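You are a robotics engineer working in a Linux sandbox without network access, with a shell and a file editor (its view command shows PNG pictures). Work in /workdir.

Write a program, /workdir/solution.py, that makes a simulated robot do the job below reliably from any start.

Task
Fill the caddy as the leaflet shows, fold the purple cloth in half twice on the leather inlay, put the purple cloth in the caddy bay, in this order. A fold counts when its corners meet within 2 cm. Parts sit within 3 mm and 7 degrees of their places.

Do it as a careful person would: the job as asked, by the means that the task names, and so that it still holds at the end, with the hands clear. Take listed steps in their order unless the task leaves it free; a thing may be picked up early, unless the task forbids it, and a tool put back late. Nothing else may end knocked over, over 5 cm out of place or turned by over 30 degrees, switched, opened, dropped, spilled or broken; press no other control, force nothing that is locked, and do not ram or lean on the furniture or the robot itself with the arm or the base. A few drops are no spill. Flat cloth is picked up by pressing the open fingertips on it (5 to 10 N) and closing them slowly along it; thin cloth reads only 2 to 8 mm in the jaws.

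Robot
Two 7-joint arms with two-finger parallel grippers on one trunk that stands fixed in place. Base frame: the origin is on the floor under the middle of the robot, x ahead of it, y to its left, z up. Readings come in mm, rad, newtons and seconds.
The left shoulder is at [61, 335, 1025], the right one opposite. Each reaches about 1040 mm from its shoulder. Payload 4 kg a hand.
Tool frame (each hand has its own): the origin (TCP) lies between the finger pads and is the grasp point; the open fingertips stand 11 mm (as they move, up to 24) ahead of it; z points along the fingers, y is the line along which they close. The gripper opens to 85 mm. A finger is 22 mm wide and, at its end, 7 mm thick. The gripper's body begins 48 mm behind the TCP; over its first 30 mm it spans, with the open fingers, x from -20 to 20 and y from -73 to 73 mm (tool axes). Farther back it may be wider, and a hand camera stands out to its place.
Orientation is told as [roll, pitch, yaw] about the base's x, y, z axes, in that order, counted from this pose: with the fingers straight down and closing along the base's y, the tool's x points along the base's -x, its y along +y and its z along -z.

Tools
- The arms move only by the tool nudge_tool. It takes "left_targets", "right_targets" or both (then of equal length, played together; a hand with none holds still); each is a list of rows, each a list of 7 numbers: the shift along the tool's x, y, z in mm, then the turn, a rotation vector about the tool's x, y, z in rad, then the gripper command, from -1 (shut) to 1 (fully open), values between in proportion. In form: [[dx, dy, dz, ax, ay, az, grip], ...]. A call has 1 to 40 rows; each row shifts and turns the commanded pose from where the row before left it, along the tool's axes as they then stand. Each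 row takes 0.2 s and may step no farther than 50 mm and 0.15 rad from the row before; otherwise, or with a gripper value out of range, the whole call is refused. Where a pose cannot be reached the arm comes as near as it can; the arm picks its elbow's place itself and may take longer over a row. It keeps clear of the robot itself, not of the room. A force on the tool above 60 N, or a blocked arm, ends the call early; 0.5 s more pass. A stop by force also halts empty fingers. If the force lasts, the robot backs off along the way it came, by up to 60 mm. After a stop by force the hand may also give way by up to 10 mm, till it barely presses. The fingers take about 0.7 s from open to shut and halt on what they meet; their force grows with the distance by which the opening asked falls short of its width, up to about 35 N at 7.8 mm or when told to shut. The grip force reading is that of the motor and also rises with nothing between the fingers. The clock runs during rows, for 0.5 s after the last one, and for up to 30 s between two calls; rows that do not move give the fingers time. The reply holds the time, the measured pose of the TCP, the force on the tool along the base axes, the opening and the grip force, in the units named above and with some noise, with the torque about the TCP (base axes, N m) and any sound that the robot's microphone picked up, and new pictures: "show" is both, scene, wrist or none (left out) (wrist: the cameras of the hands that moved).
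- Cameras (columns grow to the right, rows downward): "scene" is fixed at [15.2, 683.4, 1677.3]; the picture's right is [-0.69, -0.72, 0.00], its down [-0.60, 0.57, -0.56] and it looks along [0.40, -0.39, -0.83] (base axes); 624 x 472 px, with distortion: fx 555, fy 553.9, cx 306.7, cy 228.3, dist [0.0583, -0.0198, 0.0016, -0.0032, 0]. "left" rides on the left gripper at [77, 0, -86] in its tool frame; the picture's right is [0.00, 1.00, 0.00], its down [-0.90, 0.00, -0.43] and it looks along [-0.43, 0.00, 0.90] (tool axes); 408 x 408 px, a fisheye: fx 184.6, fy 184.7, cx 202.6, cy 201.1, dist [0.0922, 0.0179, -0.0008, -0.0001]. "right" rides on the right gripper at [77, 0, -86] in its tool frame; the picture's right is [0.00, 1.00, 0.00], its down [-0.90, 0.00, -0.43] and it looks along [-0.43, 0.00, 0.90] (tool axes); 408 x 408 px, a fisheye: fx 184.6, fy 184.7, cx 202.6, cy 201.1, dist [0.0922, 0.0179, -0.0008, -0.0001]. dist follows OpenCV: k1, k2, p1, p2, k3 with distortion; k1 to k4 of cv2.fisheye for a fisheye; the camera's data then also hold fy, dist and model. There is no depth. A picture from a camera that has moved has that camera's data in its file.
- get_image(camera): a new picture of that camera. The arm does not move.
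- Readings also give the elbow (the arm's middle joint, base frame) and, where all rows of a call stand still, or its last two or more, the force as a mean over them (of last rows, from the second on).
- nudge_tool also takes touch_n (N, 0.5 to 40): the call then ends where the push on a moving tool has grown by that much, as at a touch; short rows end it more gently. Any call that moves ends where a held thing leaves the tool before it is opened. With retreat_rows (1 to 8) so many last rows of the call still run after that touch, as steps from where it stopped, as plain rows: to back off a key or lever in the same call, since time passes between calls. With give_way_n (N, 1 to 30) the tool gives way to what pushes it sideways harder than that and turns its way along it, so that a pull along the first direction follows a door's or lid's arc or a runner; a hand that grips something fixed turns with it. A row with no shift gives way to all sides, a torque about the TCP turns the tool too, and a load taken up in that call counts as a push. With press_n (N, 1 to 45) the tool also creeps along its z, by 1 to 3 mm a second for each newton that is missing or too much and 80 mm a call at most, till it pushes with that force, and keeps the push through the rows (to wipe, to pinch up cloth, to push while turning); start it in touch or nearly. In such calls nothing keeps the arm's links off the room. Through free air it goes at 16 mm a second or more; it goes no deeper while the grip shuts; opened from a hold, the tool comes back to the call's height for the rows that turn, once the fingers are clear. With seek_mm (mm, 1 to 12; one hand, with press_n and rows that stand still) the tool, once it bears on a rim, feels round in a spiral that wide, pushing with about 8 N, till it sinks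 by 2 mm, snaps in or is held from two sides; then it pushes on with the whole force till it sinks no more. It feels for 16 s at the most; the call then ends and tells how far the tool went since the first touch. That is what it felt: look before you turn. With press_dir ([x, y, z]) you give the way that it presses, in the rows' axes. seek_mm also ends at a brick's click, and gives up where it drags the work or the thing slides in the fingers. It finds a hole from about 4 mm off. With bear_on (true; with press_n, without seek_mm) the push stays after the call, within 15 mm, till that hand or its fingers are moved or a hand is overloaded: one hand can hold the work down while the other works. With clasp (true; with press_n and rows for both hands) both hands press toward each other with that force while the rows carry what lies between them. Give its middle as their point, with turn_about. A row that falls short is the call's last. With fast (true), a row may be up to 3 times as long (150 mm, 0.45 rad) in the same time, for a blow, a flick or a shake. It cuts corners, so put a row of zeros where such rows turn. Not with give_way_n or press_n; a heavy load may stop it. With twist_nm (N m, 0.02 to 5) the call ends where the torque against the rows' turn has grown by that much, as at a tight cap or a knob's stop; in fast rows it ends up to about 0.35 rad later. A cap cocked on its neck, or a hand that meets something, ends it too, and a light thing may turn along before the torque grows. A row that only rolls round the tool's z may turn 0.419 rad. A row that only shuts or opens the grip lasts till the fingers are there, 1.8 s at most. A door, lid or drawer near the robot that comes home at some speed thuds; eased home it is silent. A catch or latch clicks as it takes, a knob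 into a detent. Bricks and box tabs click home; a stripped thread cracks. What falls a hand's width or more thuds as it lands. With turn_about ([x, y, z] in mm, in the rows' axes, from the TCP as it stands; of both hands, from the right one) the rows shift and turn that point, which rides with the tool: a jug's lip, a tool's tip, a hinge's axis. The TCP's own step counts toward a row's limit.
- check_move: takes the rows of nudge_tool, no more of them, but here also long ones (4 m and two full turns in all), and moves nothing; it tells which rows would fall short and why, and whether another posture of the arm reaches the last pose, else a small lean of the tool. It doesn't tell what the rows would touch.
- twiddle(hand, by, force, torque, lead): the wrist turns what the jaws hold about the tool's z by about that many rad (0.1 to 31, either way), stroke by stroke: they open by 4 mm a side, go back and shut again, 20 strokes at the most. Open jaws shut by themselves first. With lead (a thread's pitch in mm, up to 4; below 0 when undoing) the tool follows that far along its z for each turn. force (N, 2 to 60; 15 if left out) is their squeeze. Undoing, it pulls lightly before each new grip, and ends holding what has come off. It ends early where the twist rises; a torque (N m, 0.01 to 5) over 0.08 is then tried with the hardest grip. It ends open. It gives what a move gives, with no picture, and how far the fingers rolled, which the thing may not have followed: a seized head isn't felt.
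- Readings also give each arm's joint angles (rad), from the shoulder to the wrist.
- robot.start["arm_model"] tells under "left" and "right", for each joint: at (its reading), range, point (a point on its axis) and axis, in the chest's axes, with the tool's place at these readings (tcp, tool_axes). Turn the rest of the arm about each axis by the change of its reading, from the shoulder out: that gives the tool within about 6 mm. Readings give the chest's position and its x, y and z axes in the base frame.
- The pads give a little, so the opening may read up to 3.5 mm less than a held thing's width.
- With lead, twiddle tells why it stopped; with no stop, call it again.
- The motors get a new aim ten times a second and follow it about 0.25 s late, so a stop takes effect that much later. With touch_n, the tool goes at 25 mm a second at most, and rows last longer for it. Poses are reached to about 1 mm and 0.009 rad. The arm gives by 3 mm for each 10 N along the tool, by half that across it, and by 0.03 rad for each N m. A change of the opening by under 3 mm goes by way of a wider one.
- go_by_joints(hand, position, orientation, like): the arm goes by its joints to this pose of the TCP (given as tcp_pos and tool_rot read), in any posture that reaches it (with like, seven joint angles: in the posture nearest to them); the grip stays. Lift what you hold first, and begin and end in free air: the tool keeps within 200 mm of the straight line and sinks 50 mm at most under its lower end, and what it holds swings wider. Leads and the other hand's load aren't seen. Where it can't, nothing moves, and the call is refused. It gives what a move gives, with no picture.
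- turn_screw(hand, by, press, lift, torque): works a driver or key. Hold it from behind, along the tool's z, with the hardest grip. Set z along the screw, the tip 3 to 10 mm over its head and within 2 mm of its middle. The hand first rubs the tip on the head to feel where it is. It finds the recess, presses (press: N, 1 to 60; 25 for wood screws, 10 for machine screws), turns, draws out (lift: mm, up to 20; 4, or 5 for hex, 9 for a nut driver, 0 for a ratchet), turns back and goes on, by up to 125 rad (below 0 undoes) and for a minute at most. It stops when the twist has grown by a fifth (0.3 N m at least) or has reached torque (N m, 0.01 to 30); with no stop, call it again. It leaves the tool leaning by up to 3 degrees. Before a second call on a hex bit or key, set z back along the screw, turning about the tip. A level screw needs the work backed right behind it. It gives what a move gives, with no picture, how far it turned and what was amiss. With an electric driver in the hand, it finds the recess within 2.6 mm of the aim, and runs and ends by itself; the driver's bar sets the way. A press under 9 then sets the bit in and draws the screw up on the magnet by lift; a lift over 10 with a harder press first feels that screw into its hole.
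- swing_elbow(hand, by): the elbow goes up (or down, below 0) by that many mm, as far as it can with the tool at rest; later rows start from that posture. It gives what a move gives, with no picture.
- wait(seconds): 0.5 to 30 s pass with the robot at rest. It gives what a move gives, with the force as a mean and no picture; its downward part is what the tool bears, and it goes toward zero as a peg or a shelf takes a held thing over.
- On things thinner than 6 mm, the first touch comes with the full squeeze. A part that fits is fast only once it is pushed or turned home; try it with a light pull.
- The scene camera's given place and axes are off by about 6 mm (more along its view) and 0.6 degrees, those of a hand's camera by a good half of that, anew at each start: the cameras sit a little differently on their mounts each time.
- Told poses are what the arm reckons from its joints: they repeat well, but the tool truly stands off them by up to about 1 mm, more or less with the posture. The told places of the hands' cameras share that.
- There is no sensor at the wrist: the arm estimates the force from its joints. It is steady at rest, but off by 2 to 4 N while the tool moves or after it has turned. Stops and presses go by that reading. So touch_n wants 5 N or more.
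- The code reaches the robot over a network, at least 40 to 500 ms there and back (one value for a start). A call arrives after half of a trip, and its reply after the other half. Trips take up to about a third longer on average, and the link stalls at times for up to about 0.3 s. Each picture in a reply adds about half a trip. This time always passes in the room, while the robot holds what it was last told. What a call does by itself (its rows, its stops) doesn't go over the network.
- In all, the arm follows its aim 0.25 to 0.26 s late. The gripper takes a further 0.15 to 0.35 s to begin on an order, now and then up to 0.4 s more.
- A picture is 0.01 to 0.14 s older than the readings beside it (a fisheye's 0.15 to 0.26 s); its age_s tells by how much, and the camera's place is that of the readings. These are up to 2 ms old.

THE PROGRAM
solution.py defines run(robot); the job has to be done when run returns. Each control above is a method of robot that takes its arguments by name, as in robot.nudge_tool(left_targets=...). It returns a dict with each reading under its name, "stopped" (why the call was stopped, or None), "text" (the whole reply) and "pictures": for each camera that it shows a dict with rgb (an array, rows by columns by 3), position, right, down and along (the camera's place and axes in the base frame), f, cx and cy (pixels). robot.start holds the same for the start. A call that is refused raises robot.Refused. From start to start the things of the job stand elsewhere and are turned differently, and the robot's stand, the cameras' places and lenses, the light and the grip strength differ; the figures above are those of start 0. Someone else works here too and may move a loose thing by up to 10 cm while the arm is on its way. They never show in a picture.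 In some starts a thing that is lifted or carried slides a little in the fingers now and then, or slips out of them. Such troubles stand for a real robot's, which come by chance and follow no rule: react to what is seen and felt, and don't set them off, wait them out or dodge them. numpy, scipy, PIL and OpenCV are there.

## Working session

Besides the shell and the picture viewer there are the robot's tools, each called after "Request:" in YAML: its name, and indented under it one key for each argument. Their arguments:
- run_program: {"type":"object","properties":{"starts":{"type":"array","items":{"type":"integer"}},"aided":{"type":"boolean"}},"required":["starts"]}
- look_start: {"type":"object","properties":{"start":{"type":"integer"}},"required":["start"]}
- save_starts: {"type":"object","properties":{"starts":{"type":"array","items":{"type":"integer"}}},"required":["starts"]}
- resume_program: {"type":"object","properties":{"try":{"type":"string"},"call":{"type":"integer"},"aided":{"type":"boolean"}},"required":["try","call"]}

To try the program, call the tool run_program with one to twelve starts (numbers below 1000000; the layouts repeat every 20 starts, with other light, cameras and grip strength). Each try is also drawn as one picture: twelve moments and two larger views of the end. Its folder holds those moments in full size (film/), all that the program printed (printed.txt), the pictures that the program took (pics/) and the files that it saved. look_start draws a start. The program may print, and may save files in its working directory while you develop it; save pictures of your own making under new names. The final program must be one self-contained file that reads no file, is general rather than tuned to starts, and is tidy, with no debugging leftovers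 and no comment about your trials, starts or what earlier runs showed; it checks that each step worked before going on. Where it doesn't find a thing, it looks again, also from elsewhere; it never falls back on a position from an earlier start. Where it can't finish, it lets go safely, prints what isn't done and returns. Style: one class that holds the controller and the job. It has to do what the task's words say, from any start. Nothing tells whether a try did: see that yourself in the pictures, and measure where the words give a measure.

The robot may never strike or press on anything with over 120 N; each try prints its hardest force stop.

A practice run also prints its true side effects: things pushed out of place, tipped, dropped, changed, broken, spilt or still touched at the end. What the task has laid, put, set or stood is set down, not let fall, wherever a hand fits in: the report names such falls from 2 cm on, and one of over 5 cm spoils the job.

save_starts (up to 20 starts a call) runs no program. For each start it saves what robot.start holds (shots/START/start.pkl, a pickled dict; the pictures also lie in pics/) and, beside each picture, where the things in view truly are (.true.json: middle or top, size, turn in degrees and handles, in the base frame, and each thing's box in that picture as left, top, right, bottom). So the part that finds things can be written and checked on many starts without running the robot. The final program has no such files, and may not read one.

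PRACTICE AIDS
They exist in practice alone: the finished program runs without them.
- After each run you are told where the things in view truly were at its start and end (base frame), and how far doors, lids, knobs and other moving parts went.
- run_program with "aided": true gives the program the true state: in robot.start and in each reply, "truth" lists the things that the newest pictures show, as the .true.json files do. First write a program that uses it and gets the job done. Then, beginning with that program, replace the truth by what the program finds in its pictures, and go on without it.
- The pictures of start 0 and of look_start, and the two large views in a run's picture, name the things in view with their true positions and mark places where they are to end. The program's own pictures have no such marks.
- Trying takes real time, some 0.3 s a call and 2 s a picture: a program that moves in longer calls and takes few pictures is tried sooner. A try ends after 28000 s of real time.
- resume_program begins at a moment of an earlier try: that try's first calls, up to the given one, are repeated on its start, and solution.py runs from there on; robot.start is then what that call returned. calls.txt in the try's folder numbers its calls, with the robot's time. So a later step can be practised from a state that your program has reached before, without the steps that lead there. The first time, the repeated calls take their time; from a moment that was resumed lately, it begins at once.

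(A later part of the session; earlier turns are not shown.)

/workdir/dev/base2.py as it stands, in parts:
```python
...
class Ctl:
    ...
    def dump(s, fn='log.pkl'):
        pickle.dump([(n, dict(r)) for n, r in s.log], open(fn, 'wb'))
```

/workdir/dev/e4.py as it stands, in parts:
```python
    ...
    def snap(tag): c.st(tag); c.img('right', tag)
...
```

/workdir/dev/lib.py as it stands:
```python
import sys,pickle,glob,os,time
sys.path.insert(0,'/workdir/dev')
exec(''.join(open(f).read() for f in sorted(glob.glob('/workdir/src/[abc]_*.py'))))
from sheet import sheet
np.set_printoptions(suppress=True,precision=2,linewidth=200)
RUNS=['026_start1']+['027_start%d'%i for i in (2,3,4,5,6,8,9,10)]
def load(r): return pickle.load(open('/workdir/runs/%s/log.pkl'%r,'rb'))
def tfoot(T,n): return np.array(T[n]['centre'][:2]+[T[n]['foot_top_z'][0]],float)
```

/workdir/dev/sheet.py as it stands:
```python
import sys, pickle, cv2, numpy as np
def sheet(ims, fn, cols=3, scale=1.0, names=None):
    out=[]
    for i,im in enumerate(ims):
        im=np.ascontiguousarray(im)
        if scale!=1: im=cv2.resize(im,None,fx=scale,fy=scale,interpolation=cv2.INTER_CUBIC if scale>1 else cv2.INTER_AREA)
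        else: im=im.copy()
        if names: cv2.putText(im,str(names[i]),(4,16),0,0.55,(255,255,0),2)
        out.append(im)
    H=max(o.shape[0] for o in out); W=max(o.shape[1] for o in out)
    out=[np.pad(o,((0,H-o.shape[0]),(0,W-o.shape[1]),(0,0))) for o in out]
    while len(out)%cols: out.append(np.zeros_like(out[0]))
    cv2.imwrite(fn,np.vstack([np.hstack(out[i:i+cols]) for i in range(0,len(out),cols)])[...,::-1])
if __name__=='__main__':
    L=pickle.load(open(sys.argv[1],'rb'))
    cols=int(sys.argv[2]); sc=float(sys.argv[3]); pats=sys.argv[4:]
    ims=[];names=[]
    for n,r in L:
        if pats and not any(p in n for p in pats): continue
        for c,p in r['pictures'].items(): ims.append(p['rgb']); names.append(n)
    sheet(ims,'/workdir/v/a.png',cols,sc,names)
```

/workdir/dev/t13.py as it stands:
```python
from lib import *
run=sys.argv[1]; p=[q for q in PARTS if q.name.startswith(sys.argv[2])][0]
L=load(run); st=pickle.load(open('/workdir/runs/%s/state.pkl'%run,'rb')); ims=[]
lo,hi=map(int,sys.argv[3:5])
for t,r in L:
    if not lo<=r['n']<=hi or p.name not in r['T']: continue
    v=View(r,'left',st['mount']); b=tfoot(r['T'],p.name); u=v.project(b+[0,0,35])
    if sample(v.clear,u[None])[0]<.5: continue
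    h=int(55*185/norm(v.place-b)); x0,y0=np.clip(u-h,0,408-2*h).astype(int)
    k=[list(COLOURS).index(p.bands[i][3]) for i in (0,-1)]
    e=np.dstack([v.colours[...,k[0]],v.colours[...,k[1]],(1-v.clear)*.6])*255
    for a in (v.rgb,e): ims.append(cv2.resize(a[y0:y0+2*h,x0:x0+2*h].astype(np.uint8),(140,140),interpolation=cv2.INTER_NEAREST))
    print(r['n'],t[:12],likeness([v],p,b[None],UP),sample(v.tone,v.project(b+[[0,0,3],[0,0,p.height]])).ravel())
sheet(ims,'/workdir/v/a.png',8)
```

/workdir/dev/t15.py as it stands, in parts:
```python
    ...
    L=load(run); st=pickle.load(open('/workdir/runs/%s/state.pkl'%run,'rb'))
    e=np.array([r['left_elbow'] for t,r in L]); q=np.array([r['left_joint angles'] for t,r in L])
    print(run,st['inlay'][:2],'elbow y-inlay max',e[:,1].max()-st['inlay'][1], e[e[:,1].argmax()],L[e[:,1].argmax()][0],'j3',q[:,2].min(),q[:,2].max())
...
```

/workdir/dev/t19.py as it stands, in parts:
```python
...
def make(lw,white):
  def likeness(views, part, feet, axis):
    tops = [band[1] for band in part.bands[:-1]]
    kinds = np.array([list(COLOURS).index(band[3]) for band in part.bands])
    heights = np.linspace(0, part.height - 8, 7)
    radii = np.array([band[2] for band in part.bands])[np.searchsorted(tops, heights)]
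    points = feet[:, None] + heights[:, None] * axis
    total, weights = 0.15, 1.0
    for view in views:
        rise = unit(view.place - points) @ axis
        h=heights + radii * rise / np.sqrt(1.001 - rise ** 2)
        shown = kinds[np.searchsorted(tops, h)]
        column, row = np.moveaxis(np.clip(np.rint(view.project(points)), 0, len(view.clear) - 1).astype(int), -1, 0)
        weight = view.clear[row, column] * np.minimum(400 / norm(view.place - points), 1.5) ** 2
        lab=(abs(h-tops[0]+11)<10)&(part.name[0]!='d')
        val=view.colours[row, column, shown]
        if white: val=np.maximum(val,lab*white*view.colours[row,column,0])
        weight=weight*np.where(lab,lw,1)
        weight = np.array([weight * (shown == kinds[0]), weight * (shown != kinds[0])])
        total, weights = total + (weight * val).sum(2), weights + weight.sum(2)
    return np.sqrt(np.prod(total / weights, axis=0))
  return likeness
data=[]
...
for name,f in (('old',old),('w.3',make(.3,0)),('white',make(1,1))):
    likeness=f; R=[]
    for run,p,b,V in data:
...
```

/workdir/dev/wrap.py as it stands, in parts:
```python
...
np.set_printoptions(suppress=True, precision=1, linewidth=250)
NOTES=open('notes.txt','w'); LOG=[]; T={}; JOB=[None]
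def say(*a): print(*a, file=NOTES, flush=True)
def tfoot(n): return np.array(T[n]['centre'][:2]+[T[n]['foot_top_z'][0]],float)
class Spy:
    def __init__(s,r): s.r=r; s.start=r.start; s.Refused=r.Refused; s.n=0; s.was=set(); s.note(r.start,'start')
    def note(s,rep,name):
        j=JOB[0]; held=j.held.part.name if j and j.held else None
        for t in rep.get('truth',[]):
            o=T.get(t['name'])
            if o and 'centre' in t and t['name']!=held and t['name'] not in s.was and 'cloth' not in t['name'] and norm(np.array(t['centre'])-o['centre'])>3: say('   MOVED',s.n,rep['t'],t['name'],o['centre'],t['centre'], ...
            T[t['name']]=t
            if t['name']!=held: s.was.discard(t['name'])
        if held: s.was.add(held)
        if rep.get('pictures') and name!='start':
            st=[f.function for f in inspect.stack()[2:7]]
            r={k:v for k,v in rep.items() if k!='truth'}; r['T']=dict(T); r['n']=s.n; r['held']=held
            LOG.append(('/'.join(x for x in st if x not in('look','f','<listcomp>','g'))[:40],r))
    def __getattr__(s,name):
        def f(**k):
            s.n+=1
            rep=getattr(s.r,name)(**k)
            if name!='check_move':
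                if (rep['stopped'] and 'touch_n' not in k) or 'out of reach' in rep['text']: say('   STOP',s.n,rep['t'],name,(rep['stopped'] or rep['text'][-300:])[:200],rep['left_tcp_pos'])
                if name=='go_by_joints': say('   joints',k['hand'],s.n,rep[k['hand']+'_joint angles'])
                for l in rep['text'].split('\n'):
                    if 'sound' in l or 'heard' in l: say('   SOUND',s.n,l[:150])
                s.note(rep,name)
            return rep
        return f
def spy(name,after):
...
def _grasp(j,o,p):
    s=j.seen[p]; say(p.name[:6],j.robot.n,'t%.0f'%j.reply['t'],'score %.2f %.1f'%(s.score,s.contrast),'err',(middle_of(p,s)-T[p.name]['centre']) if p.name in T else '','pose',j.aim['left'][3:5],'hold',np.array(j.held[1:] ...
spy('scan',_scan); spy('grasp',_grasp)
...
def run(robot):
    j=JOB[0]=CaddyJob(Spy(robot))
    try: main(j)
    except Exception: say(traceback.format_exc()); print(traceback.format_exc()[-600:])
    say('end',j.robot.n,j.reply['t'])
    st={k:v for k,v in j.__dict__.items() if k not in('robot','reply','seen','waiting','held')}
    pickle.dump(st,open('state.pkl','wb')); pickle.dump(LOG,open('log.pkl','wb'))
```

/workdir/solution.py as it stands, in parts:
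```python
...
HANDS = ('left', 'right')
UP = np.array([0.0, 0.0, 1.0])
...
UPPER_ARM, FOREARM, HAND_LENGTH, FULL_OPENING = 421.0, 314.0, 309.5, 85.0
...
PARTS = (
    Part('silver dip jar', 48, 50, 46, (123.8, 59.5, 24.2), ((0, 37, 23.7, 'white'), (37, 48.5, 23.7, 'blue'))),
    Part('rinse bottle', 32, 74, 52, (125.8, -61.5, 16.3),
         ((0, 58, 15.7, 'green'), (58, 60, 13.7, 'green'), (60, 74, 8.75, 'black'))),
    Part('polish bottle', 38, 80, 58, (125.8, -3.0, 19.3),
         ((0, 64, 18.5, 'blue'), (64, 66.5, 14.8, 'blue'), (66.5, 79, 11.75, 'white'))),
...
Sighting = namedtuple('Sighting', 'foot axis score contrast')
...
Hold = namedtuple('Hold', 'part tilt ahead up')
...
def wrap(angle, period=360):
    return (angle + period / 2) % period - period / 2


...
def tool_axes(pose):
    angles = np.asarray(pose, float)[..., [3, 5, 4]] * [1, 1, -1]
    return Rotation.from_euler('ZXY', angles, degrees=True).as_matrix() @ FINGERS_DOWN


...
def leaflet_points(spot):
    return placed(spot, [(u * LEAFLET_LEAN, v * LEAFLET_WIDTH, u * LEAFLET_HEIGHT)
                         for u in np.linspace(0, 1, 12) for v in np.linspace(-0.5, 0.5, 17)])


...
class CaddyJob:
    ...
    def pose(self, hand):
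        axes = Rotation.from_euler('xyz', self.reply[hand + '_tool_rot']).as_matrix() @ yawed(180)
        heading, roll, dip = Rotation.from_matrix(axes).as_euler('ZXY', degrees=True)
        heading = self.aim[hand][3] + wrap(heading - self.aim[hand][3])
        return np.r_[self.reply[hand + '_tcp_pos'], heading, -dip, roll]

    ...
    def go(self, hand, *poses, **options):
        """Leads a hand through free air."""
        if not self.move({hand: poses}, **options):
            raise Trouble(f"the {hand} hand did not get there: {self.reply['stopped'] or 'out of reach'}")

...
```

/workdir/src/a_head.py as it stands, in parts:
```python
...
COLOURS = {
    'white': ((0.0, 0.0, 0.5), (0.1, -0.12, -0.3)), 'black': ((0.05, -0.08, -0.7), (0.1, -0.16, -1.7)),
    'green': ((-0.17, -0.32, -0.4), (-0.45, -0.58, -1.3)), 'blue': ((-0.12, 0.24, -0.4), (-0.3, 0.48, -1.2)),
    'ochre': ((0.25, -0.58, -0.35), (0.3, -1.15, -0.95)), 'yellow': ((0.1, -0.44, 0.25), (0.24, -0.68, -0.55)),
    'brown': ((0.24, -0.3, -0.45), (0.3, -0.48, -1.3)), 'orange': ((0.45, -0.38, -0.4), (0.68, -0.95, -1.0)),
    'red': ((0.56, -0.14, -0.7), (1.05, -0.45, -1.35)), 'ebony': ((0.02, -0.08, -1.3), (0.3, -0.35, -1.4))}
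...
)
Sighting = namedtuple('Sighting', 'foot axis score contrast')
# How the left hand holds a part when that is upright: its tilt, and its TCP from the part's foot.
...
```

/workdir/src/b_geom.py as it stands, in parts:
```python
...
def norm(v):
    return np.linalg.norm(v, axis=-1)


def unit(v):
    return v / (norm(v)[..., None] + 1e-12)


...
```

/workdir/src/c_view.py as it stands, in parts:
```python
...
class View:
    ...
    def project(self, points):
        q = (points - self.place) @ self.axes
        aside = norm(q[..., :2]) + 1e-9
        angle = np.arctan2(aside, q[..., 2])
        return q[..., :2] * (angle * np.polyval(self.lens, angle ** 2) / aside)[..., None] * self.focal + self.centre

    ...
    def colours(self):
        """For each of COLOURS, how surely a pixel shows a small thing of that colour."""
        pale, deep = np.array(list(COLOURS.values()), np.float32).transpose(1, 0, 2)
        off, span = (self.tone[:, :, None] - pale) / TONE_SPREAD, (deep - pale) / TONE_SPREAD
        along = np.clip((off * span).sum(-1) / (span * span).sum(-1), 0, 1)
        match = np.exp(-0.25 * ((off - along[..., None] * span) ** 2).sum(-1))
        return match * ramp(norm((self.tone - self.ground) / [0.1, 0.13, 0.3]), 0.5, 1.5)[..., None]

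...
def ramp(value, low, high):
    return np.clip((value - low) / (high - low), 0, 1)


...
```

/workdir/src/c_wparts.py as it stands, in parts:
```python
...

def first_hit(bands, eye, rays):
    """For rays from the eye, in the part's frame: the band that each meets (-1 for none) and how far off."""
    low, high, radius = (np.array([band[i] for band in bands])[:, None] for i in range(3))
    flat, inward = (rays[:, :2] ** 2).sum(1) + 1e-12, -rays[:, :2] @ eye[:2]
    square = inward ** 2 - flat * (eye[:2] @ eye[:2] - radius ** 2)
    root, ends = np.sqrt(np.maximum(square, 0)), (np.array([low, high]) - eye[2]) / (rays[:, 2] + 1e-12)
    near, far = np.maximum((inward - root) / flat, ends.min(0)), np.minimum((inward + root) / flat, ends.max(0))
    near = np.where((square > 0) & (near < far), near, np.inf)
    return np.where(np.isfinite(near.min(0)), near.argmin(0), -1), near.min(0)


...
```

```bash
cd /workdir/dev; sed -i 's/^    likeness=f; R=\[\]/    import lib; lib.likeness=f; R=[]/; s/for name,f in .*/for name,f in (("w.3",make(.3,0)),("w.1",make(.1,0)),("white",make(1,1)),("both",make(.4,1))):/' t19.py; time python t19.py; python t13.py 031_start134 roug 87 114
```

```text
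   030_start31 rins [0.23 0.06 0.28 0.13 0.3  0.21]
   031_start134 roug [0.19 0.14 0.5  0.86 0.68 0.69]
   031_start134 roug [0.23 0.15 0.29 1.28 0.71 0.71]
   031_start136 roug [0.18 0.03 0.68 0.69 0.27 0.92]
   031_start138 roug [0.4  0.23 0.94 6.29 0.41 0.34]
   031_start138 roug [0.42 0.12 0.88 6.25 0.41 0.41]
w.3 [0.5  0.07 0.62 0.57 0.45 0.63] [1.46 0.33 1.21 6.29 0.95 1.09] [0.18 0.   0.03 0.08 0.24 0.09]
   030_start31 rins [0.24 0.05 0.28 0.13 0.28 0.21]
   031_start134 roug [0.22 0.16 0.48 0.91 0.54 0.71]
   031_start136 roug [0.21 0.05 0.69 0.68 0.32 0.96]
w.1 [0.47 0.08 0.62 0.52 0.46 0.63] [1.49 0.26 1.22 1.76 0.92 1.08] [0.21 0.   0.01 0.08 0.24 0.09]
   031_start134 poli [  1.53   1.53 135.05   9.41   0.01 132.37]
   031_start137 poli [  1.29   1.29 106.33   6.77   0.02 108.68]
white [0.66 0.12 0.59 0.54 0.55 0.63] [  1.53   1.53 135.05   9.41   0.99 132.37] [0.29 0.   0.06 0.08 0.01 0.12]
   031_start134 swab [0.79 0.15 0.97 3.13 0.51 0.86]
   031_start137 poli [  0.98   0.98 106.33   6.77   0.02 108.68]
both [0.63 0.11 0.64 0.55 0.55 0.63] [  1.48   0.98 106.33   6.77   0.96 108.68] [0.29 0.   0.01 0.08 0.02 0.1 ]
88 move/locate/ [0.23] [ 0.14 -0.14  0.08  0.18 -0.57  0.07]
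90 move/locate/ [0.14] [ 0.06 -0.14 -0.08  0.14 -0.4   0.33]
92 move/grasp/s [0.67] [ 0.52 -0.2  -0.74  0.22 -0.64 -0.47]
98 move/scan/fi [0.39] [ 0.65 -0.18 -0.73  0.17 -0.58  0.14]
100 move/scan/fi [0.36] [ 0.17 -0.47 -0.14  0.19 -0.6  -0.04]
102 move/scan/fi [0.75] [ 0.64 -0.18 -0.93  0.18 -0.59  0.01]
110 move/locate/ [0.25] [ 0.15 -0.14  0.11  0.18 -0.57  0.08]
112 move/locate/ [0.14] [ 0.06 -0.16 -0.12  0.15 -0.4   0.32]
114 move/grasp/s [0.68] [ 0.53 -0.2  -0.75  0.21 -0.6  -0.45]
real	1m5.023s
user	1m2.070s
sys	0m3.140s
```

View /workdir/v/a.png

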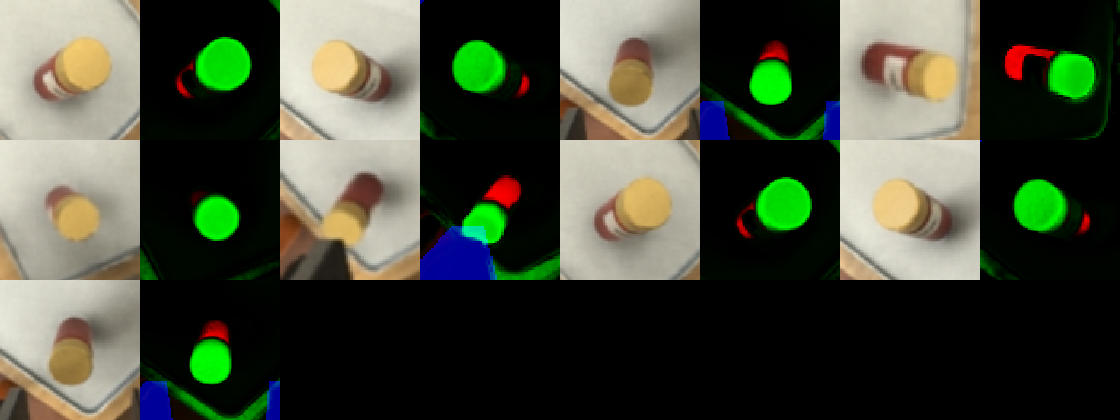

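```bash
cd /workdir; python - <<'E'
p='src/c_wparts.py'; s=open(p).read()
a=s.index('def likeness'); b=s.index('def first_hit')
s=s[:a]+'''def likeness(views, part, feet, axis):
    """How well the pictures show both the body's colour and the top's with the part at each of the feet."""
    body, top = part.bands[0], part.bands[-1]
    spots = [(height, *body[2:]) for height in np.linspace(5, body[1] - LABEL_DEPTH, 3)]
    spots += [((low + high) / 2, *rest) for low, high, *rest in part.bands if rest[1] != body[3]]
    heights, radii, names = map(np.array, zip(*spots, (top[1] - 3, *top[2:]), (top[1], 0, top[3])))
    kinds, groups = [list(COLOURS).index(name) for name in names], np.array([names == body[3], names != body[3]])
    total, weights = 0.15, 1.0
    for view in views:
        sight = view.place - feet - axis * part.height / 2
        outward = unit(sight - (sight @ axis)[:, None] * axis)
        normals = np.where(radii[:, None] > 0, outward[:, None], axis)
        points = feet[:, None] + heights[:, None] * axis + radii[:, None] * normals
        column, row = np.moveaxis(np.clip(np.rint(view.project(points)), 0, len(view.clear) - 1).astype(int), -1, 0)
        weight = view.clear[row, column] * ramp((normals * unit(view.place - points)).sum(-1), 0.1, 0.4)
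        weight *= np.minimum(400 / norm(sight), 1.5)[:, None] ** 2
        total, weights = total + groups @ (weight * view.colours[row, column, kinds]).T, weights + groups @ weight.T
    return np.sqrt(np.prod(total / weights, axis=0))


'''+s[b:]
open(p,'w').write(s)
p='src/a_head.py'; s=open(p).read()
s=s.replace("Sighting = namedtuple","LABEL_DEPTH = 22.0  # a label may cover so much of the upper end of a part's body\nSighting = namedtuple")
open(p,'w').write(s)
E
cd dev; sed -i 's/for name,f in .*/for name,f in (("new",old),):/' t19.py; time python t19.py; time python t14.py 030_start31 031_start13{3,4,5,6,7,8} | cut -c1-330
```

```text
   030_start31 rins [0.24 0.03 0.28 0.07 0.39 0.24]
new [0.76 0.05 0.61 0.58 0.49 0.62] [1.45 0.28 1.21 1.6  1.03 1.1 ] [0.24 0.   0.02 0.01 0.22 0.11]
030_start31 scan sil 0.93/0.04/0.00 rin 0.69/0.00/0.00 pol 0.89/0.11/0.00 rou 0.71/0.05/0.00 wax 0.72/0.09/0.00 swa 0.55/0.13/0.00 dus 0.97/0.25/0.00
     close sil 0.51/0.22/0.24 rin 0.44/0.02/0.08 rin 0.24/0.04/0.04!! pol 0.82/0.05/0.15 rou 0.91/0.02/0.07 wax 0.82/0.10/0.15 swa 0.40/0.07/0.10 dus 1.19/0.06/0.09
031_start133 scan sil 0.69/0.11/0.00 rin 1.17/0.00/0.00 pol 0.56/0.10/0.00 rou 0.54/0.04/0.00 wax 0.61/0.16/0.00 swa 0.91/0.21/0.00 dus 1.39/0.21/0.00
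     close sil 0.63/0.10/0.43
031_start134 scan sil 0.71/0.09/0.00 rin 0.55/0.02/0.00 pol 0.83/0.10/0.00 rou 0.93/0.08/0.00 wax 0.82/0.10/0.00 swa 0.73/0.28/0.00 dus 1.04/0.39/0.00
     close sil 0.83/0.00/0.19 rin 0.53/0.04/0.12 pol 0.85/0.24/0.08 rou 0.75/0.04/0.10 rou 0.66/0.03/0.08 rou 0.77/0.04/0.09 rou 0.77/0.03/0.10 rou 0.75/0.04/0.06 rou 0.80/0.03/0.10 rou 0.80/0.04/0.10 wax 0.59/0.07/0.11 swa 0.69/0.13/0.15 dus 0.99/0.10/0.07
031_start135 scan sil 0.91/0.19/0.00 rin 0.59/0.03/0.00 pol 0.85/0.18/0.00 rou 0.87/0.07/0.00 wax 0.75/0.18/0.00 swa 0.54/0.24/0.00 dus 0.86/0.19/0.00
     close sil 0.80/0.02/0.30 rin 0.45/0.04/0.08 pol 0.73/0.05/0.17 rou 0.60/0.05/0.09 wax 0.73/0.14/0.11 swa 0.54/0.14/0.30
031_start136 scan sil 0.81/0.15/0.00 rin 0.59/0.04/0.00 pol 0.81/0.02/0.00 rou 0.92/0.03/0.00 wax 1.08/0.17/0.00 swa 0.54/0.13/0.00 dus 1.22/0.28/0.00
     close sil 0.64/0.16/0.07 rin 0.49/0.01/0.10 pol 0.88/0.08/0.18 rou 0.80/0.02/0.08 wax 0.85/0.03/0.14 swa 0.31/0.02/0.11 dus 1.20/0.08/0.11
031_start137 scan sil 0.75/0.09/0.00 rin 0.90/0.11/0.00 pol 1.01/0.29/0.00 rou 0.93/0.05/0.00 wax 1.42/0.15/0.00 swa 0.69/0.15/0.00 dus 1.13/0.29/0.00
     close sil 0.68/0.20/0.17 rin 1.01/0.06/0.16 pol 0.85/0.11/0.14 rou 0.51/0.02/0.07 wax 1.45/0.06/0.16 swa 0.55/0.12/0.15 dus 1.07/0.08/0.20
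031_start138 scan sil 1.07/0.10/0.00 rin 1.05/0.06/0.00 pol 1.04/0.21/0.00 rou 0.89/0.07/0.00 wax 1.33/0.15/0.00 swa 1.20/0.18/0.00 dus 1.36/0.29/0.00
     close sil 0.89/0.09/0.43 rin 0.77/0.04/0.12 pol 1.16/0.10/0.37 rou 0.85/0.03/0.15 rou 0.85/0.00/0.20 rou 0.83/0.08/0.13 rou 0.83/0.14/0.14 rou 0.84/0.10/0.10 rou 0.82/0.22/0.14 rou 0.81/0.06/0.19 rou 0.82/0.19/0.10
real	0m30.423s
user	0m27.028s
sys	0m3.576s

real	1m24.326s
user	1m24.324s
sys	0m1.769s
```

```bash
cd /workdir; python - <<'E'
p='dev/wrap.py'; s=open(p).read()
s=s.replace("""            s.n+=1
""","""            j=JOB[0]
            if j: SNAP[s.n]=freeze(j)
            s.n+=1
""")
s=s.replace("JOB=[None]\n","""JOB=[None]; SNAP={}; STATE=None; N0=0
def freeze(j):
    d={k:v for k,v in j.__dict__.items() if k not in('robot','reply','leaflet_points')}
    d['seen']={PARTS.index(p):tuple(v) for p,v in j.seen.items()}; d['waiting']=[PARTS.index(p) for p in j.waiting]
    d['held']=j.held and (PARTS.index(j.held.part),*j.held[1:])
    return pickle.dumps(d)
def thaw(j,b):
    import base64
    d=pickle.loads(base64.b64decode(b)); d.pop('leaflet_points',None)
    d['seen']={PARTS[i]:Sighting(*v) for i,v in d.get('seen',{}).items()}; d['waiting']=[PARTS[i] for i in d.get('waiting',[])]
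    d['held']=d.get('held') and Hold(PARTS[d['held'][0]],*d['held'][1:])
    j.__dict__.update(d)
    if j.leaflet is not None: j.leaflet_points=leaflet_points(j.leaflet)
    for h in HANDS: j.aim[h]=j.pose(h)
""")
s=s.replace("""    try: main(j)
""","""    if STATE: thaw(j,STATE); j.robot.n=N0
    try: main(j)
""")
s=s.replace("pickle.dump(st,open","SNAP[j.robot.n]=freeze(j); pickle.dump(SNAP,open('snap.pkl','wb')); pickle.dump(st,open")
s=s.replace("""                s.note(rep,name)
""","""                s.note(rep,name)
                if j and j.inlay is not None and rep['left_elbow'][1]-j.inlay[1]>s.far: s.far=rep['left_elbow'][1]-j.inlay[1]; s.farn=s.n
""")
s=s.replace("s.n=0; s.was","s.n=0; s.far=0; s.farn=0; s.was").replace("say('end',j.robot.n,j.reply['t'])","say('end',j.robot.n,j.reply['t'],'elbow',j.robot.far,j.robot.farn)")
open(p,'w').write(s)
E
cat > mk.sh <<'E'
#!/bin/bash
# mk.sh [devmain [run call]]
cd /workdir; if [ -n "$1" ]; then cat src/[a-z]_*.py dev/wrap.py dev/$1.py > solution.py; else cat src/[a-z]_*.py > solution.py; fi
if [ -n "$2" ]; then python - $2 $3 >> solution.py <<'P'
import sys,pickle,base64,os
r,n='runs/'+sys.argv[1],int(sys.argv[2])
b=pickle.load(open(r+'/snap.pkl','rb'))[n] if os.path.exists(r+'/snap.pkl') else open(r+'/state.pkl','rb').read()
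print('\nSTATE=%r; N0=%d'%(base64.b64encode(b),n))
P
fi
python -c "import ast;ast.parse(open('solution.py').read())"; python -m pyflakes solution.py 2>/dev/null | head
E
cat > dev/m2.py <<'E'
def main(j):
    def rep(t):
        p=j.pose('left'); w=p[:3]-HAND_LENGTH*tool_axes(p)[:,2]; e=np.array(j.reply['left_elbow'])
        say(t,j.reply['t'],p,'wrist',w,'elbow',e,'aside %.0f'%((e-j.shoulder['left'])@unit(np.cross(UP,w-j.shoulder['left']))),np.array(j.reply['left_joint angles']),j.reply['stopped'])
    def swing():
        j.reply=j.robot.swing_elbow(hand='left',by=250); rep('swing'); say(j.reply['text'][:200])
    j.opening['left']=0
    rep('start'); swing()
    a=j.aim['left'].copy(); b=np.array([650,480,885,-40,30,0.])
    for f in (.25,.5,.75,1):
        j.go('left',a+(b-a)*f,step=30); rep('go')
    swing()
    for h in (-40,0,40,0,-40):
        j.go('left',np.r_[b[:3],h,30,0]); rep('turn')
    j.robot.wait(seconds=3); j.go('left',j.aim['left'],rest=5); rep('rest')
    swing()
    for y in (300,100,-100,100,300,480):
        j.go('left',np.r_[600,y,885,-20,0,0]); rep('go')
E
./mk.sh m2 031_start133 39
```

```text
(no output)
```

Request:
resume_program:
  try: "031_start133"
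  call: 39
  aided: true

```text
start 133: the program ran to its end; ended at 117 s after 20 calls; force stops 0; side effects: care dip is still touched; picture: runs/032_start133/film.png
truly, at the start (base frame, mm): silver dip jar middle [680.0, -125.0, 769.0], turned -64.0 degrees; polish bottle middle [631.0, 55.0, 781.0], turned 125.0 degrees; rinse bottle middle [483.0, -107.0, 781.0], turned -26.0 degrees; rouge stick middle [540.0, 14.0, 770.0], turned -177.0 degrees; swab tube middle [478.0, -269.0, 772.0], turned -116.0 degrees; wax stick middle [524.0, -43.0, 770.0], turned -87.0 degrees; dusting brush middle [588.0, -163.0, 780.0], turned 57.0 degrees; purple cloth middle [572.0, 129.0, 740.0], its own corners [[444.0, 259.0, 741.0], [439.0, 10.0, 741.0], [692.0, 3.0, 741.0], [696.0, 252.0, 742.0]], 100% lying open; leather inlay top [570.0, 130.0, 740.0], turned -90.0 degrees; caddy bay top [508.0, 420.0, 745.0], turned -90.0 degrees; grey goods tray middle [565.0, -145.0, 745.0], turned -90.0 degrees; caddy middle [565.0, 420.0, 754.0], turned -90.0 degrees
truly, at the end (base frame, mm): silver dip jar middle [588.0, 484.0, 864.0], turned -14.0 degrees; polish bottle middle [631.0, 55.0, 781.0], turned 125.0 degrees; rinse bottle middle [483.0, -107.0, 781.0], turned -26.0 degrees; rouge stick middle [540.0, 14.0, 770.0], turned -177.0 degrees; swab tube middle [478.0, -269.0, 772.0], turned -116.0 degrees; wax stick middle [524.0, -43.0, 770.0], turned -87.0 degrees; dusting brush middle [588.0, -163.0, 780.0], turned 57.0 degrees; purple cloth middle [572.0, 129.0, 740.0], its own corners [[444.0, 259.0, 741.0], [439.0, 10.0, 741.0], [692.0, 3.0, 741.0], [696.0, 252.0, 742.0]], 100% lying open; leather inlay top [570.0, 130.0, 740.0],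 turned -90.0 degrees; caddy bay top [508.0, 420.0, 745.0], turned -90.0 degrees; caddy middle [565.0, 420.0, 754.0], turned -90.0 degrees; silver care set leaflet middle [897.0, 182.0, 873.0], turned -75.0 degrees
```

```bash
cd /workdir; cat $(ls -d runs/* | tail -1)/notes.txt
```

```text
start 79.0 [ 679.8 -125.3  883.7  -66.4   30.1    0.2] wrist [ 616.8   16.5 1151.5] elbow [ 448.   280.2 1179.9] aside 146 [ 0.2  1.2 -1.1  0.9  0.9  0.9  0.2] None
   STOP 40 82.4 swing_elbow .1, -1.9]
right_torque: [0.16, 0.16, 0.48]
right_grip_width: 85.2
right_finger_force: 0.1
right_joint angles: [-0.572, 0.134, -0.012, 1.684, -0.101, 1.178, 0.592]
right_elbow: [104.0, -364.9, 1441.9]
 [679.8, -125.3, 884.0]
swing 82.4 [ 679.8 -125.3  884.   -66.5   29.9    0. ] wrist [ 618.3   16.2 1152.3] elbow [ 375.1  182.  1262.1] aside 25 [ 0.5  1.  -0.1  1.  -0.3  0.8  0.8] None
t: 82.4
left_tcp_pos: [679.8, -125.3, 884.0]
left_tool_rot: [0.0, 0.522, 1.981]
left_contact_force: [0.2, 0.2, -0.7]
left_torque: [-0.03, 0.2, 0.01]
left_grip_width: 47.9
left_finger_force: 22.4
left_
   MOVED 41 84.2 silver dip jar [680.0, -126.0, 860.0] [673.0, 25.0, 861.0] -64.0 -57.0 tilt 1 tcp [672.7, 26.0, 884.5]
go 84.2 [672.7  26.  884.5 -60.1  29.9  -0.4] wrist [ 597.5  160.8 1152.8] elbow [ 357.1  276.9 1318.1] aside 37 [ 0.2  0.8 -0.2  1.3 -0.3  0.6  1. ] None
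   MOVED 42 86.7 silver dip jar [673.0, 25.0, 861.0] [666.0, 176.0, 861.0] -57.0 -50.0 tilt 0 tcp [665.7, 176.8, 885.0]
go 86.7 [665.7 176.8 885.  -53.2  29.9   0. ] wrist [ 573.3  300.4 1153.3] elbow [ 332.  362. 1345.] aside 46 [-0.1  0.7 -0.3  1.5 -0.4  0.6  1.2] None
   MOVED 43 88.6 silver dip jar [666.0, 176.0, 861.0] [659.0, 328.0, 861.0] -50.0 -44.0 tilt 0 tcp [658.2, 328.9, 884.3]
go 88.6 [658.2 328.9 884.3 -46.5  29.9   0.2] wrist [ 551.1  440.  1152.6] elbow [ 305.   440.9 1349.1] aside 52 [-0.4  0.7 -0.3  1.6 -0.4  0.6  1.3] None
   MOVED 44 90.4 silver dip jar [659.0, 328.0, 861.0] [650.0, 480.0, 861.0] -44.0 -37.0 tilt 0 tcp [649.8, 480.0, 884.6]
go 90.4 [649.8 480.  884.6 -40.1  30.   -0.1] wrist [ 531.9  580.  1152.7] elbow [ 285.9  504.1 1334. ] aside 46 [-0.6  0.7 -0.3  1.5 -0.4  0.8  1.5] None
   STOP 45 91.3 swing_elbow .1, -1.4]
right_torque: [0.07, 0.15, 0.43]
right_grip_width: 85.2
right_finger_force: 0.0
right_joint angles: [-0.572, 0.134, -0.012, 1.684, -0.101, 1.178, 0.592]
right_elbow: [104.0, -364.9, 1441.9]
 [649.9, 479.7, 884.9]
swing 91.3 [649.9 479.7 884.9 -40.1  30.    0.1] wrist [ 531.4  579.  1153. ] elbow [ 285.9  502.9 1333.8] aside 45 [-0.6  0.7 -0.3  1.5 -0.4  0.8  1.5] None
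t: 91.3
left_tcp_pos: [649.9, 479.7, 884.9]
left_tool_rot: [-0.002, 0.523, 2.44]
left_contact_force: [-0.4, -1.7, -1.1]
left_torque: [0.25, 0.0, 0.14]
left_grip_width: 47.9
left_finger_force: 22.7
lef
turn 92.0 [649.9 479.7 884.9 -40.1  30.    0.1] wrist [ 531.4  579.  1153. ] elbow [ 286.   503.8 1334. ] aside 46 [-0.6  0.7 -0.3  1.5 -0.4  0.8  1.5] None
turn 93.8 [650.1 480.  885.   -0.1  30.2   0. ] wrist [ 494.4  480.2 1152.5] elbow [ 282.2  407.8 1373. ] aside -2 [-0.3  0.6  0.   1.8 -0.6  0.3  0.8] None
turn 96.3 [649.5 481.4 885.   40.1  29.8   0. ] wrist [ 531.9  382.3 1153.6] elbow [ 325.   230.9 1336.2] aside -130 [ 0.4  0.7  0.8  1.7 -0.6  0.4 -0.1] None
turn 98.1 [650.2 480.1 885.6   0.   29.9  -0.1] wrist [ 495.9  480.5 1153.9] elbow [ 283.   405.1 1372.8] aside -4 [-0.3  0.6  0.   1.8 -0.6  0.4  0.8] None
turn 100.6 [650.3 479.7 885.1 -40.   30.    0.1] wrist [ 531.5  578.6 1153.2] elbow [ 285.   506.1 1334.1] aside 48 [-0.6  0.8 -0.3  1.5 -0.4  0.8  1.5] None
rest 106.0 [650.3 479.7 885.3 -40.   30.1   0.1] wrist [ 530.9  579.2 1153. ] elbow [ 285.   506.1 1334.1] aside 48 [-0.6  0.7 -0.3  1.5 -0.4  0.8  1.5] None
   STOP 53 106.8 swing_elbow .2, -2.0]
right_torque: [0.24, 0.02, 0.49]
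right_grip_width: 85.2
right_finger_force: 0.1
right_joint angles: [-0.572, 0.134, -0.012, 1.684, -0.101, 1.178, 0.592]
right_elbow: [104.1, -365.0, 1442.0]
 [650.3, 479.7, 885.3]
swing 106.8 [650.3 479.7 885.3 -40.   30.1   0.1] wrist [ 530.9  579.2 1153. ] elbow [ 285.   506.1 1334.1] aside 48 [-0.6  0.7 -0.3  1.5 -0.4  0.8  1.5] None
t: 106.8
left_tcp_pos: [650.3, 479.7, 885.3]
left_tool_rot: [-0.002, 0.526, 2.443]
left_contact_force: [1.7, -0.4, -0.5]
left_torque: [0.1, 0.29, -0.13]
left_grip_width: 47.9
left_finger_force: 22.7
l
   MOVED 54 108.8 silver dip jar [651.0, 479.0, 861.0] [589.0, 304.0, 864.0] -37.0 -17.0 tilt 30 tcp [600.1, 300.3, 884.8]
go 108.8 [600.1 300.3 884.8 -19.9  -0.    0. ] wrist [ 600.1  300.3 1194.3] elbow [ 325.8  294.9 1348.9] aside -22 [ 0.1  0.7  0.2  1.4 -0.1  1.1  0.4] None
   MOVED 55 110.4 silver dip jar [589.0, 304.0, 864.0] [590.0, 104.0, 865.0] -17.0 -14.0 tilt 30 tcp [601.0, 99.7, 885.2]
go 110.4 [601.   99.7 885.2 -20.   -0.    0.1] wrist [ 600.8   99.1 1194.7] elbow [ 328.   192.9 1318.9] aside -22 [ 0.5  0.8  0.2  1.2 -0.1  1.2  0. ] None
   MOVED 56 112.0 silver dip jar [590.0, 104.0, 865.0] [589.0, -95.0, 865.0] -14.0 -14.0 tilt 30 tcp [600.0, -99.8, 885.2]
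go 112.0 [600.  -99.8 885.2 -20.    0.1   0.1] wrist [ 599.2 -100.2 1194.7] elbow [ 349.    89.  1213.1] aside -9 [ 0.7  1.1  0.2  0.5 -0.2  1.5 -0.3] None
   MOVED 57 113.7 silver dip jar [589.0, -95.0, 865.0] [589.0, 105.0, 864.0] -14.0 -14.0 tilt 30 tcp [599.9, 100.8, 885.0]
go 113.7 [599.9 100.8 885.  -20.1   0.1   0. ] wrist [ 599.3  101.  1194.5] elbow [ 327.   193.  1319.9] aside -23 [ 0.5  0.8  0.2  1.2 -0.1  1.2  0. ] None
   MOVED 58 115.3 silver dip jar [589.0, 105.0, 864.0] [588.0, 303.0, 865.0] -14.0 -15.0 tilt 30 tcp [600.0, 298.7, 885.2]
go 115.3 [600.  298.7 885.2 -20.1   0.1  -0.2] wrist [ 599.8  300.1 1194.7] elbow [ 326.1  296.1 1349. ] aside -21 [ 0.1  0.7  0.2  1.4 -0.1  1.1  0.4] None
   MOVED 59 117.0 silver dip jar [588.0, 303.0, 865.0] [588.0, 484.0, 864.0] -15.0 -14.0 tilt 30 tcp [599.2, 480.1, 884.0]
go 117.0 [599.2 480.1 884.  -20.   -0.    0. ] wrist [ 599.2  480.1 1193.5] elbow [ 336.9  384.1 1336.9] aside -25 [-0.2  0.7  0.2  1.3 -0.1  1.1  0.7] None
end 59 117.0 elbow 379.1 50
```

```bash
cd /workdir/dev; cat > t20.py <<'E'
from lib import *
import json
ims=[];names=[]
for s in range(20):
    st=pickle.load(open(f'/workdir/shots/{s}/start.pkl','rb')); d={}
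    for c in ('scene','left','right'):
        t=json.load(open(f'/workdir/shots/{s}/pics/000_{c}.true.json'))
        for x in (t if isinstance(t,list) else t.get('things')): d[x['name']]=x
    g=lambda n:np.array(d[n].get('centre',d[n].get('top')))[:2] if n in d else np.zeros(2)
    P=np.array([g(p.name) for p in PARTS if p.name in d])
    print(s,'inlay',g('leather inlay'),'cloth',g('purple cloth')-g('leather inlay'),'R',np.array(st['right_tcp_pos']),'L',np.array(st['left_tcp_pos']),'parts',P.min(0),P.max(0),len(P))
    if g('leather inlay')[1]>220: ims.append(st['pictures']['right']['rgb']); names.append('%d %s'%(s,g('leather inlay')))
sheet(ims,'/workdir/v/a.png',4,.85,names)
E
python t20.py
```

```text
0 inlay [520. 280.] cloth [-16. -50.] R [ 509.1 -485.   999.6] L [ 487.2  430.4 1031.7] parts [341. -26.] [590. 204.] 7
1 inlay [420. 230.] cloth [ 2. -2.] R [ 373.6  -39.7 1070.4] L [502.9 525.2 995.2] parts [ 281. -237.] [557. 126.] 7
2 inlay [520. 130.] cloth [-17. -55.] R [ 514.1 -175.7  993.8] L [ 476.1  364.9 1002.7] parts [ 362. -293.] [667.   4.] 7
3 inlay [520. 230.] cloth [ 1. -1.] R [ 487.3 -538.4 1008.5] L [ 481.9  402.1 1015. ] parts [ 333. -230.] [759. 100.] 7
4 inlay [520. 230.] cloth [ 26. -24.] R [ 373.8   39.3 1027.3] L [486.5 574.5 994.1] parts [ 392. -178.] [639. 164.] 7
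5 inlay [570. 180.] cloth [ 10. -53.] R [ 455.9  -65.  1014.5] L [ 468.3  333.6 1033. ] parts [ 370. -198.] [776. 121.] 7
6 inlay [470. 280.] cloth [  2. -29.] R [ 509.8 -483.6 1047.7] L [ 520.1  463.3 1054.4] parts [ 362. -144.] [608. 116.] 7
7 inlay [520. 230.] cloth [63.  5.] R [ 375.2   21.7 1080. ] L [548.1 515.5 984.7] parts [ 320. -163.] [717. 130.] 7
8 inlay [420. 230.] cloth [ 2. -2.] R [ 372.8   48.4 1062.6] L [528.7 550.5 998. ] parts [ 267. -189.] [504. 188.] 7
9 inlay [420. 180.] cloth [-26. -38.] R [ 451.5  -84.7 1089.7] L [573.3 402.1 983.4] parts [ 242. -277.] [585.  55.] 7
10 inlay [520. 130.] cloth [ 60. -12.] R [ 526.8 -132.6 1000. ] L [ 475.   346.6 1016.6] parts [ 321. -196.] [678.  28.] 7
11 inlay [520. 130.] cloth [-26. -38.] R [ 448.6 -102.  1033.3] L [ 421.6  183.7 1084.9] parts [ 318. -244.] [758.  27.] 7
12 inlay [420. 130.] cloth [ 14. -33.] R [ 512.4 -180.7 1003.9] L [ 479.3  256.2 1016.5] parts [ 335. -275.] [592.  52.] 7
13 inlay [570. 130.] cloth [ 2. -1.] R [ 520.4 -157.7  986.7] L [ 491.   233.4 1037. ] parts [ 478. -269.] [680.  55.] 7
14 inlay [520. 230.] cloth [63.  7.] R [ 375.8  -20.8 1078.8] L [ 449.6  393.6 1034.1] parts [ 385. -199.] [678. 152.] 7
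15 inlay [570. 280.] cloth [ 1. -1.] R [ 503.2 -501.4 1036.1] L [ 495.8  566.3 1038.7] parts [ 383. -117.] [826. 159.] 7
16 inlay [420. 180.] cloth [ 45. -32.] R [ 372.9  -48.8 1054.4] L [539.4 514.  988.9] parts [ 217. -217.] [591. 123.] 7
17 inlay [570. 130.] cloth [52. -2.] R [ 506.5 -197.1 1014.5] L [ 480.   255.2 1060.7] parts [ 370. -311.] [602.  51.] 7
18 inlay [520. 180.] cloth [ 46. -49.] R [ 528.7 -126.9  984.4] L [ 523.6  302.9 1039.9] parts [ 317. -248.] [657.  93.] 7
19 inlay [420. 180.] cloth [  7. -39.] R [ 454.   -73.  1051.4] L [ 539.3  524.7 1004.9] parts [ 360. -243.] [574.  58.] 7
```

View /workdir/v/a.png

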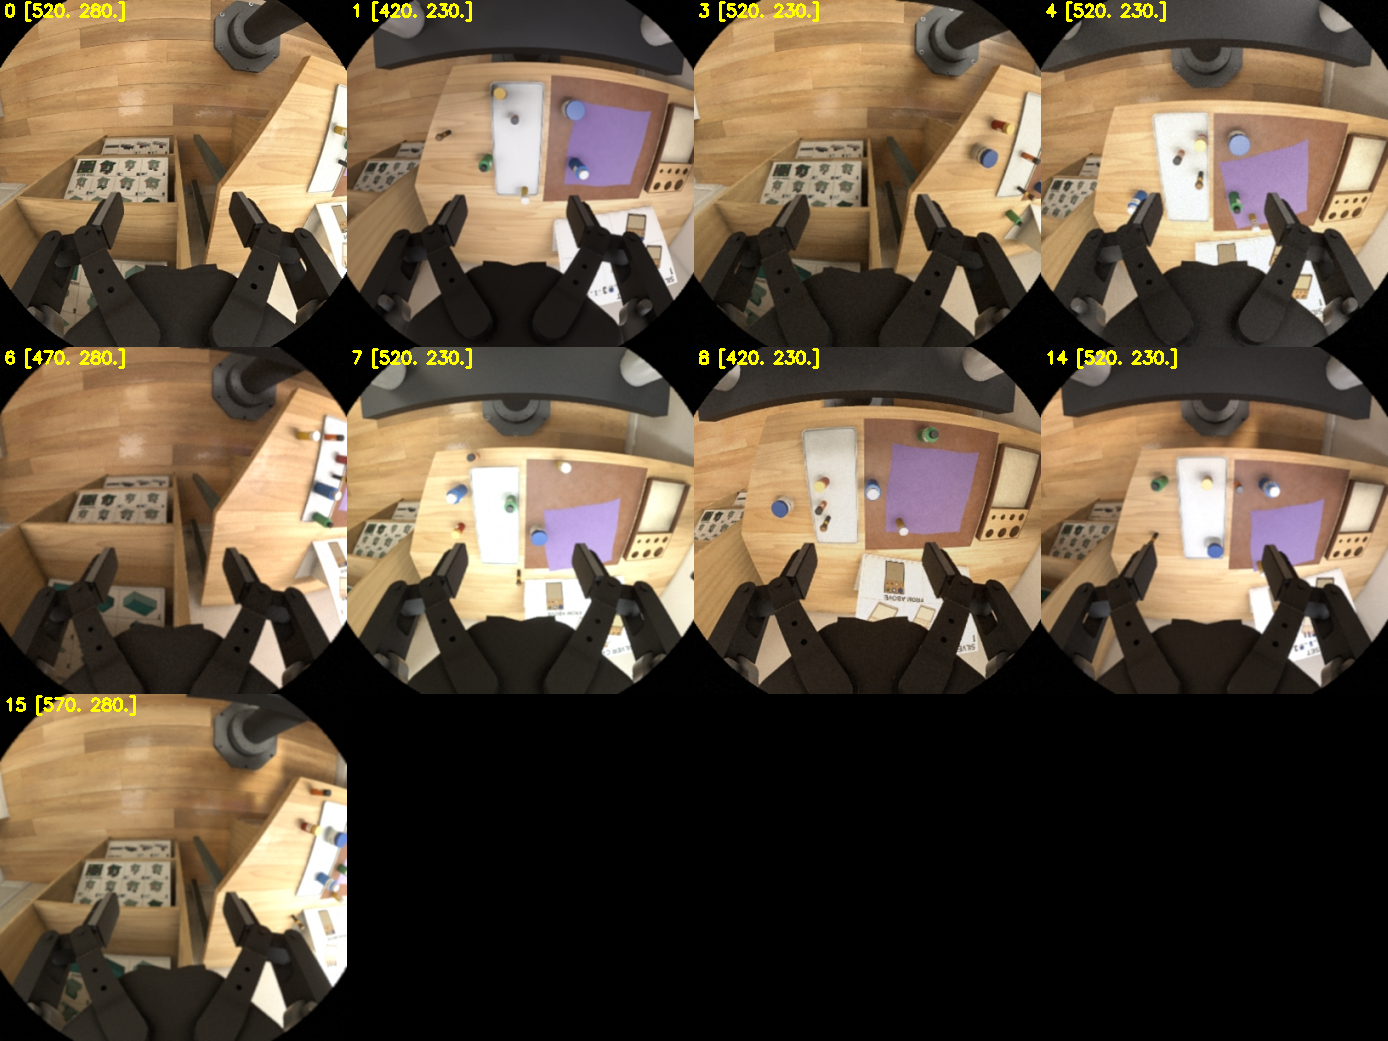

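```bash
cd /workdir; cat dev/cl.py; cat dev/e23.py; echo ------; cat dev/e21.py | head -70
```

```text
H2 = ('left', 'right')
def unit(v): return v / np.linalg.norm(v)
def v3(p, z=0.0): return np.array([p[0], p[1], z], float)
def frame(cam_dir, tilt=0.0):
    """fingers down, camera toward cam_dir; tilt > 0 raises the camera"""
    return tool(np.degrees(np.arctan2(-cam_dir[1], -cam_dir[0])), tilt)
def turn(axis, deg): return Rot.from_rotvec(unit(np.asarray(axis, float)) * np.radians(deg)).as_matrix()
def tip(w): return 10.3 + 57.15 * (np.sqrt(1 - ((w / 2 - 5) / 57.15) ** 2) - 0.7546) if w < 84 else 11.0
def at(P, R, w=0):
    """TCP that puts the lowest edge of the fingertips at height P[2], their middle over P"""
    p = np.array(P, float) - R[:, 2] * tip(w); p[2] += 10 * abs(R[2, 0]) + (w / 2 + 6) * abs(R[2, 1]); return p
def pinch(c, hs, w, n=7, rows=8):
    c.play({h: [(None, None, G(w))] * 6 + [(None, None, G(x)) for x in np.linspace(w - 3.1, 0, rows)] + [(None, None, -1)] * 3 for h in hs}, press_n=n, show='wrist')
def corners(c):
    for t in c.last['truth']:
        if t['name'] == 'purple cloth': return np.array(t['own_corners'])
    return np.array(c.T['purple cloth']['own_corners'])
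def spread(C): return max(np.linalg.norm(a - b) for a in C for b in C)
def wide_pinch(c, hs, w, n=9, rows=None):
    c.play({h: [(None, None, G(w))] * 6 + [(None, None, G(x)) for x in np.linspace(w - 3.1, 0, rows or int(w / 3.7))] + [(None, None, -1)] * 3 for h in hs}, press_n=n, show='wrist')
def run(robot):
    c = Ctl(robot); LEAN = 10
    c.img('left', 'a'); C = np.array(c.T['purple cloth']['own_corners'])[:, :2]
    for k, (W, n, ir, il, off) in enumerate(TRIALS):
        e = unit(C[0] + C[3] - C[1] - C[2]); u = np.array([e[1], -e[0]]); m = C.mean(0)
        m = m + u * (((C[2] + C[3]) / 2 - m) @ u) + e * off
        R = {'left': frame(u, -LEAN), 'right': frame(-u, -LEAN)}
        P = {'right': m + u * ir, 'left': m + u * il}
        c.play({h: [(at(v3(P[h], 790), R[h], W), R[h], G(W)), (at(v3(P[h], 746), R[h], W), R[h])] for h in H2}, still=2)
        c.play({h: [(c.cmd[h][0] + at(v3(P[h], 744), R[h], W) - c.pose(h)[0], None)] for h in H2}, still=1)
        wide_pinch(c, H2, W, n=n)
        def rep(tag):
            T = {h: (c.pose(h)[0] + c.pose(h)[1][:, 2] * tip(0))[:2] for h in H2}; D = corners(c)[:, :2] - T['right']
            say(tag, 'w', c.last['right_grip_width'], c.last['left_grip_width'], 'off %.1f %.1f' % tuple((T[h] - m) @ e for h in H2[::-1]), 'along', (D @ e).round().astype(int), 'across', (D @ u).round().astype(int)); return T
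        T = rep('%d W%d n%d %d/%d %+d pinch' % (k, W, n, ir, il, off))
        T = {h: T[h] + u * (1 if h == 'right' else -1) for h in H2}
        c.play({h: [(at(v3(T[h], 781), R[h]), R[h])] for h in H2}, step=12, still=1, show='wrist'); rep('                       lift')
        c.play({h: [(at(v3(T[h], 747), R[h]), R[h])] for h in H2}, step=8)
        c.play({h: [(None, None, -1)] * 3 + [(None, None, G(x)) for x in np.linspace(8, 84, 18)] + [(None, None, 1)] * 2 for h in H2}, press_n=4)
        c.play({h: [(c.cmd[h][0] + [0, 0, 50], None)] for h in H2}, step=20, show='wrist'); C = corners(c)[:, :2]
        say('                       flat', C.astype(int).tolist())
------
def run(robot):
    c = Ctl(robot); W = 50
    ux = np.array([1., 0]); LEAN = 10
    R = {'left': frame(ux, -LEAN), 'right': frame(-ux, -LEAN)}
    P = {'right': np.array([413., 235]), 'left': np.array([505., 235])}
    c.play({h: [(at(v3(P[h], 820), R[h], W), R[h], G(W)), (at(v3(P[h], 744), R[h], W), R[h])] for h in H2}, still=3)
    wide_pinch(c, H2, W); c.st('pinch', H2)
    P = {h: (c.pose(h)[0] + R[h][:, 2] * tip(0))[:2] + ux * (1.5 if h == 'right' else -1.5) for h in H2}
    def go(tag, pts, step=15, still=0):
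        pts = [tuple(p) + (0,) for p in pts]
        c.play({h: [(at(v3([P[h][0], p[0]], 741 + p[1]), turn([1, 0, 0], p[2]) @ R[h]), turn([1, 0, 0], p[2]) @ R[h]) for p in pts] for h in H2}, step=step, show='wrist' if tag else None, still=still)
        if tag:
            C = corners(c); T = v3([P['right'][0], pts[-1][0]], 741 + pts[-1][1])
            say(tag, (C - T).round().astype(int).tolist(), 'len', np.linalg.norm(C - T, axis=1), 'spread %.0f' % spread(C), c.last['right_grip_width'], c.last['left_grip_width'], 'reach' in c.last['text']); c.log.append((tag, c.last))
    go('hang', [(235, 135)], still=3)
    def lay(tag, y0, d, pts, step=15):
        go('', [(y0, 135)], still=3)
        go(tag, [(y0 + d * p[0], p[1], -d * (p[2] if len(p) > 2 else 0)) for p in pts], step)
        go('', [(y0 + d * (pts[-1][0] - 40), 100)])
    A = [(0, 122), (10, 112), (60, 90), (100, 63), (135, 32), (160, 13), (170, 7)]
    lay('std-', 290, -1, A)
    lay('std+', 120, 1, A)
    lay('fast-', 290, -1, A, 45)
    lay('roll-', 290, -1, [(0, 122), (10, 112), (60, 90, 10), (100, 63, 20), (135, 32, 30), (160, 13, 35), (170, 7, 35)])
    lay('shallow-', 310, -1, [(0, 122), (20, 110), (80, 98), (130, 75), (160, 40), (180, 15), (190, 7)])
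    lay('low-', 310, -1, [(0, 122), (10, 112), (40, 90), (80, 50), (110, 15), (120, 7), (190, 7)])
    lay('mid-', 310, -1, [(0, 122), (10, 112), (40, 90), (80, 50), (100, 30), (170, 30), (190, 7)])
    go('hang', [(235, 135)], still=3)
    c.dump()
```

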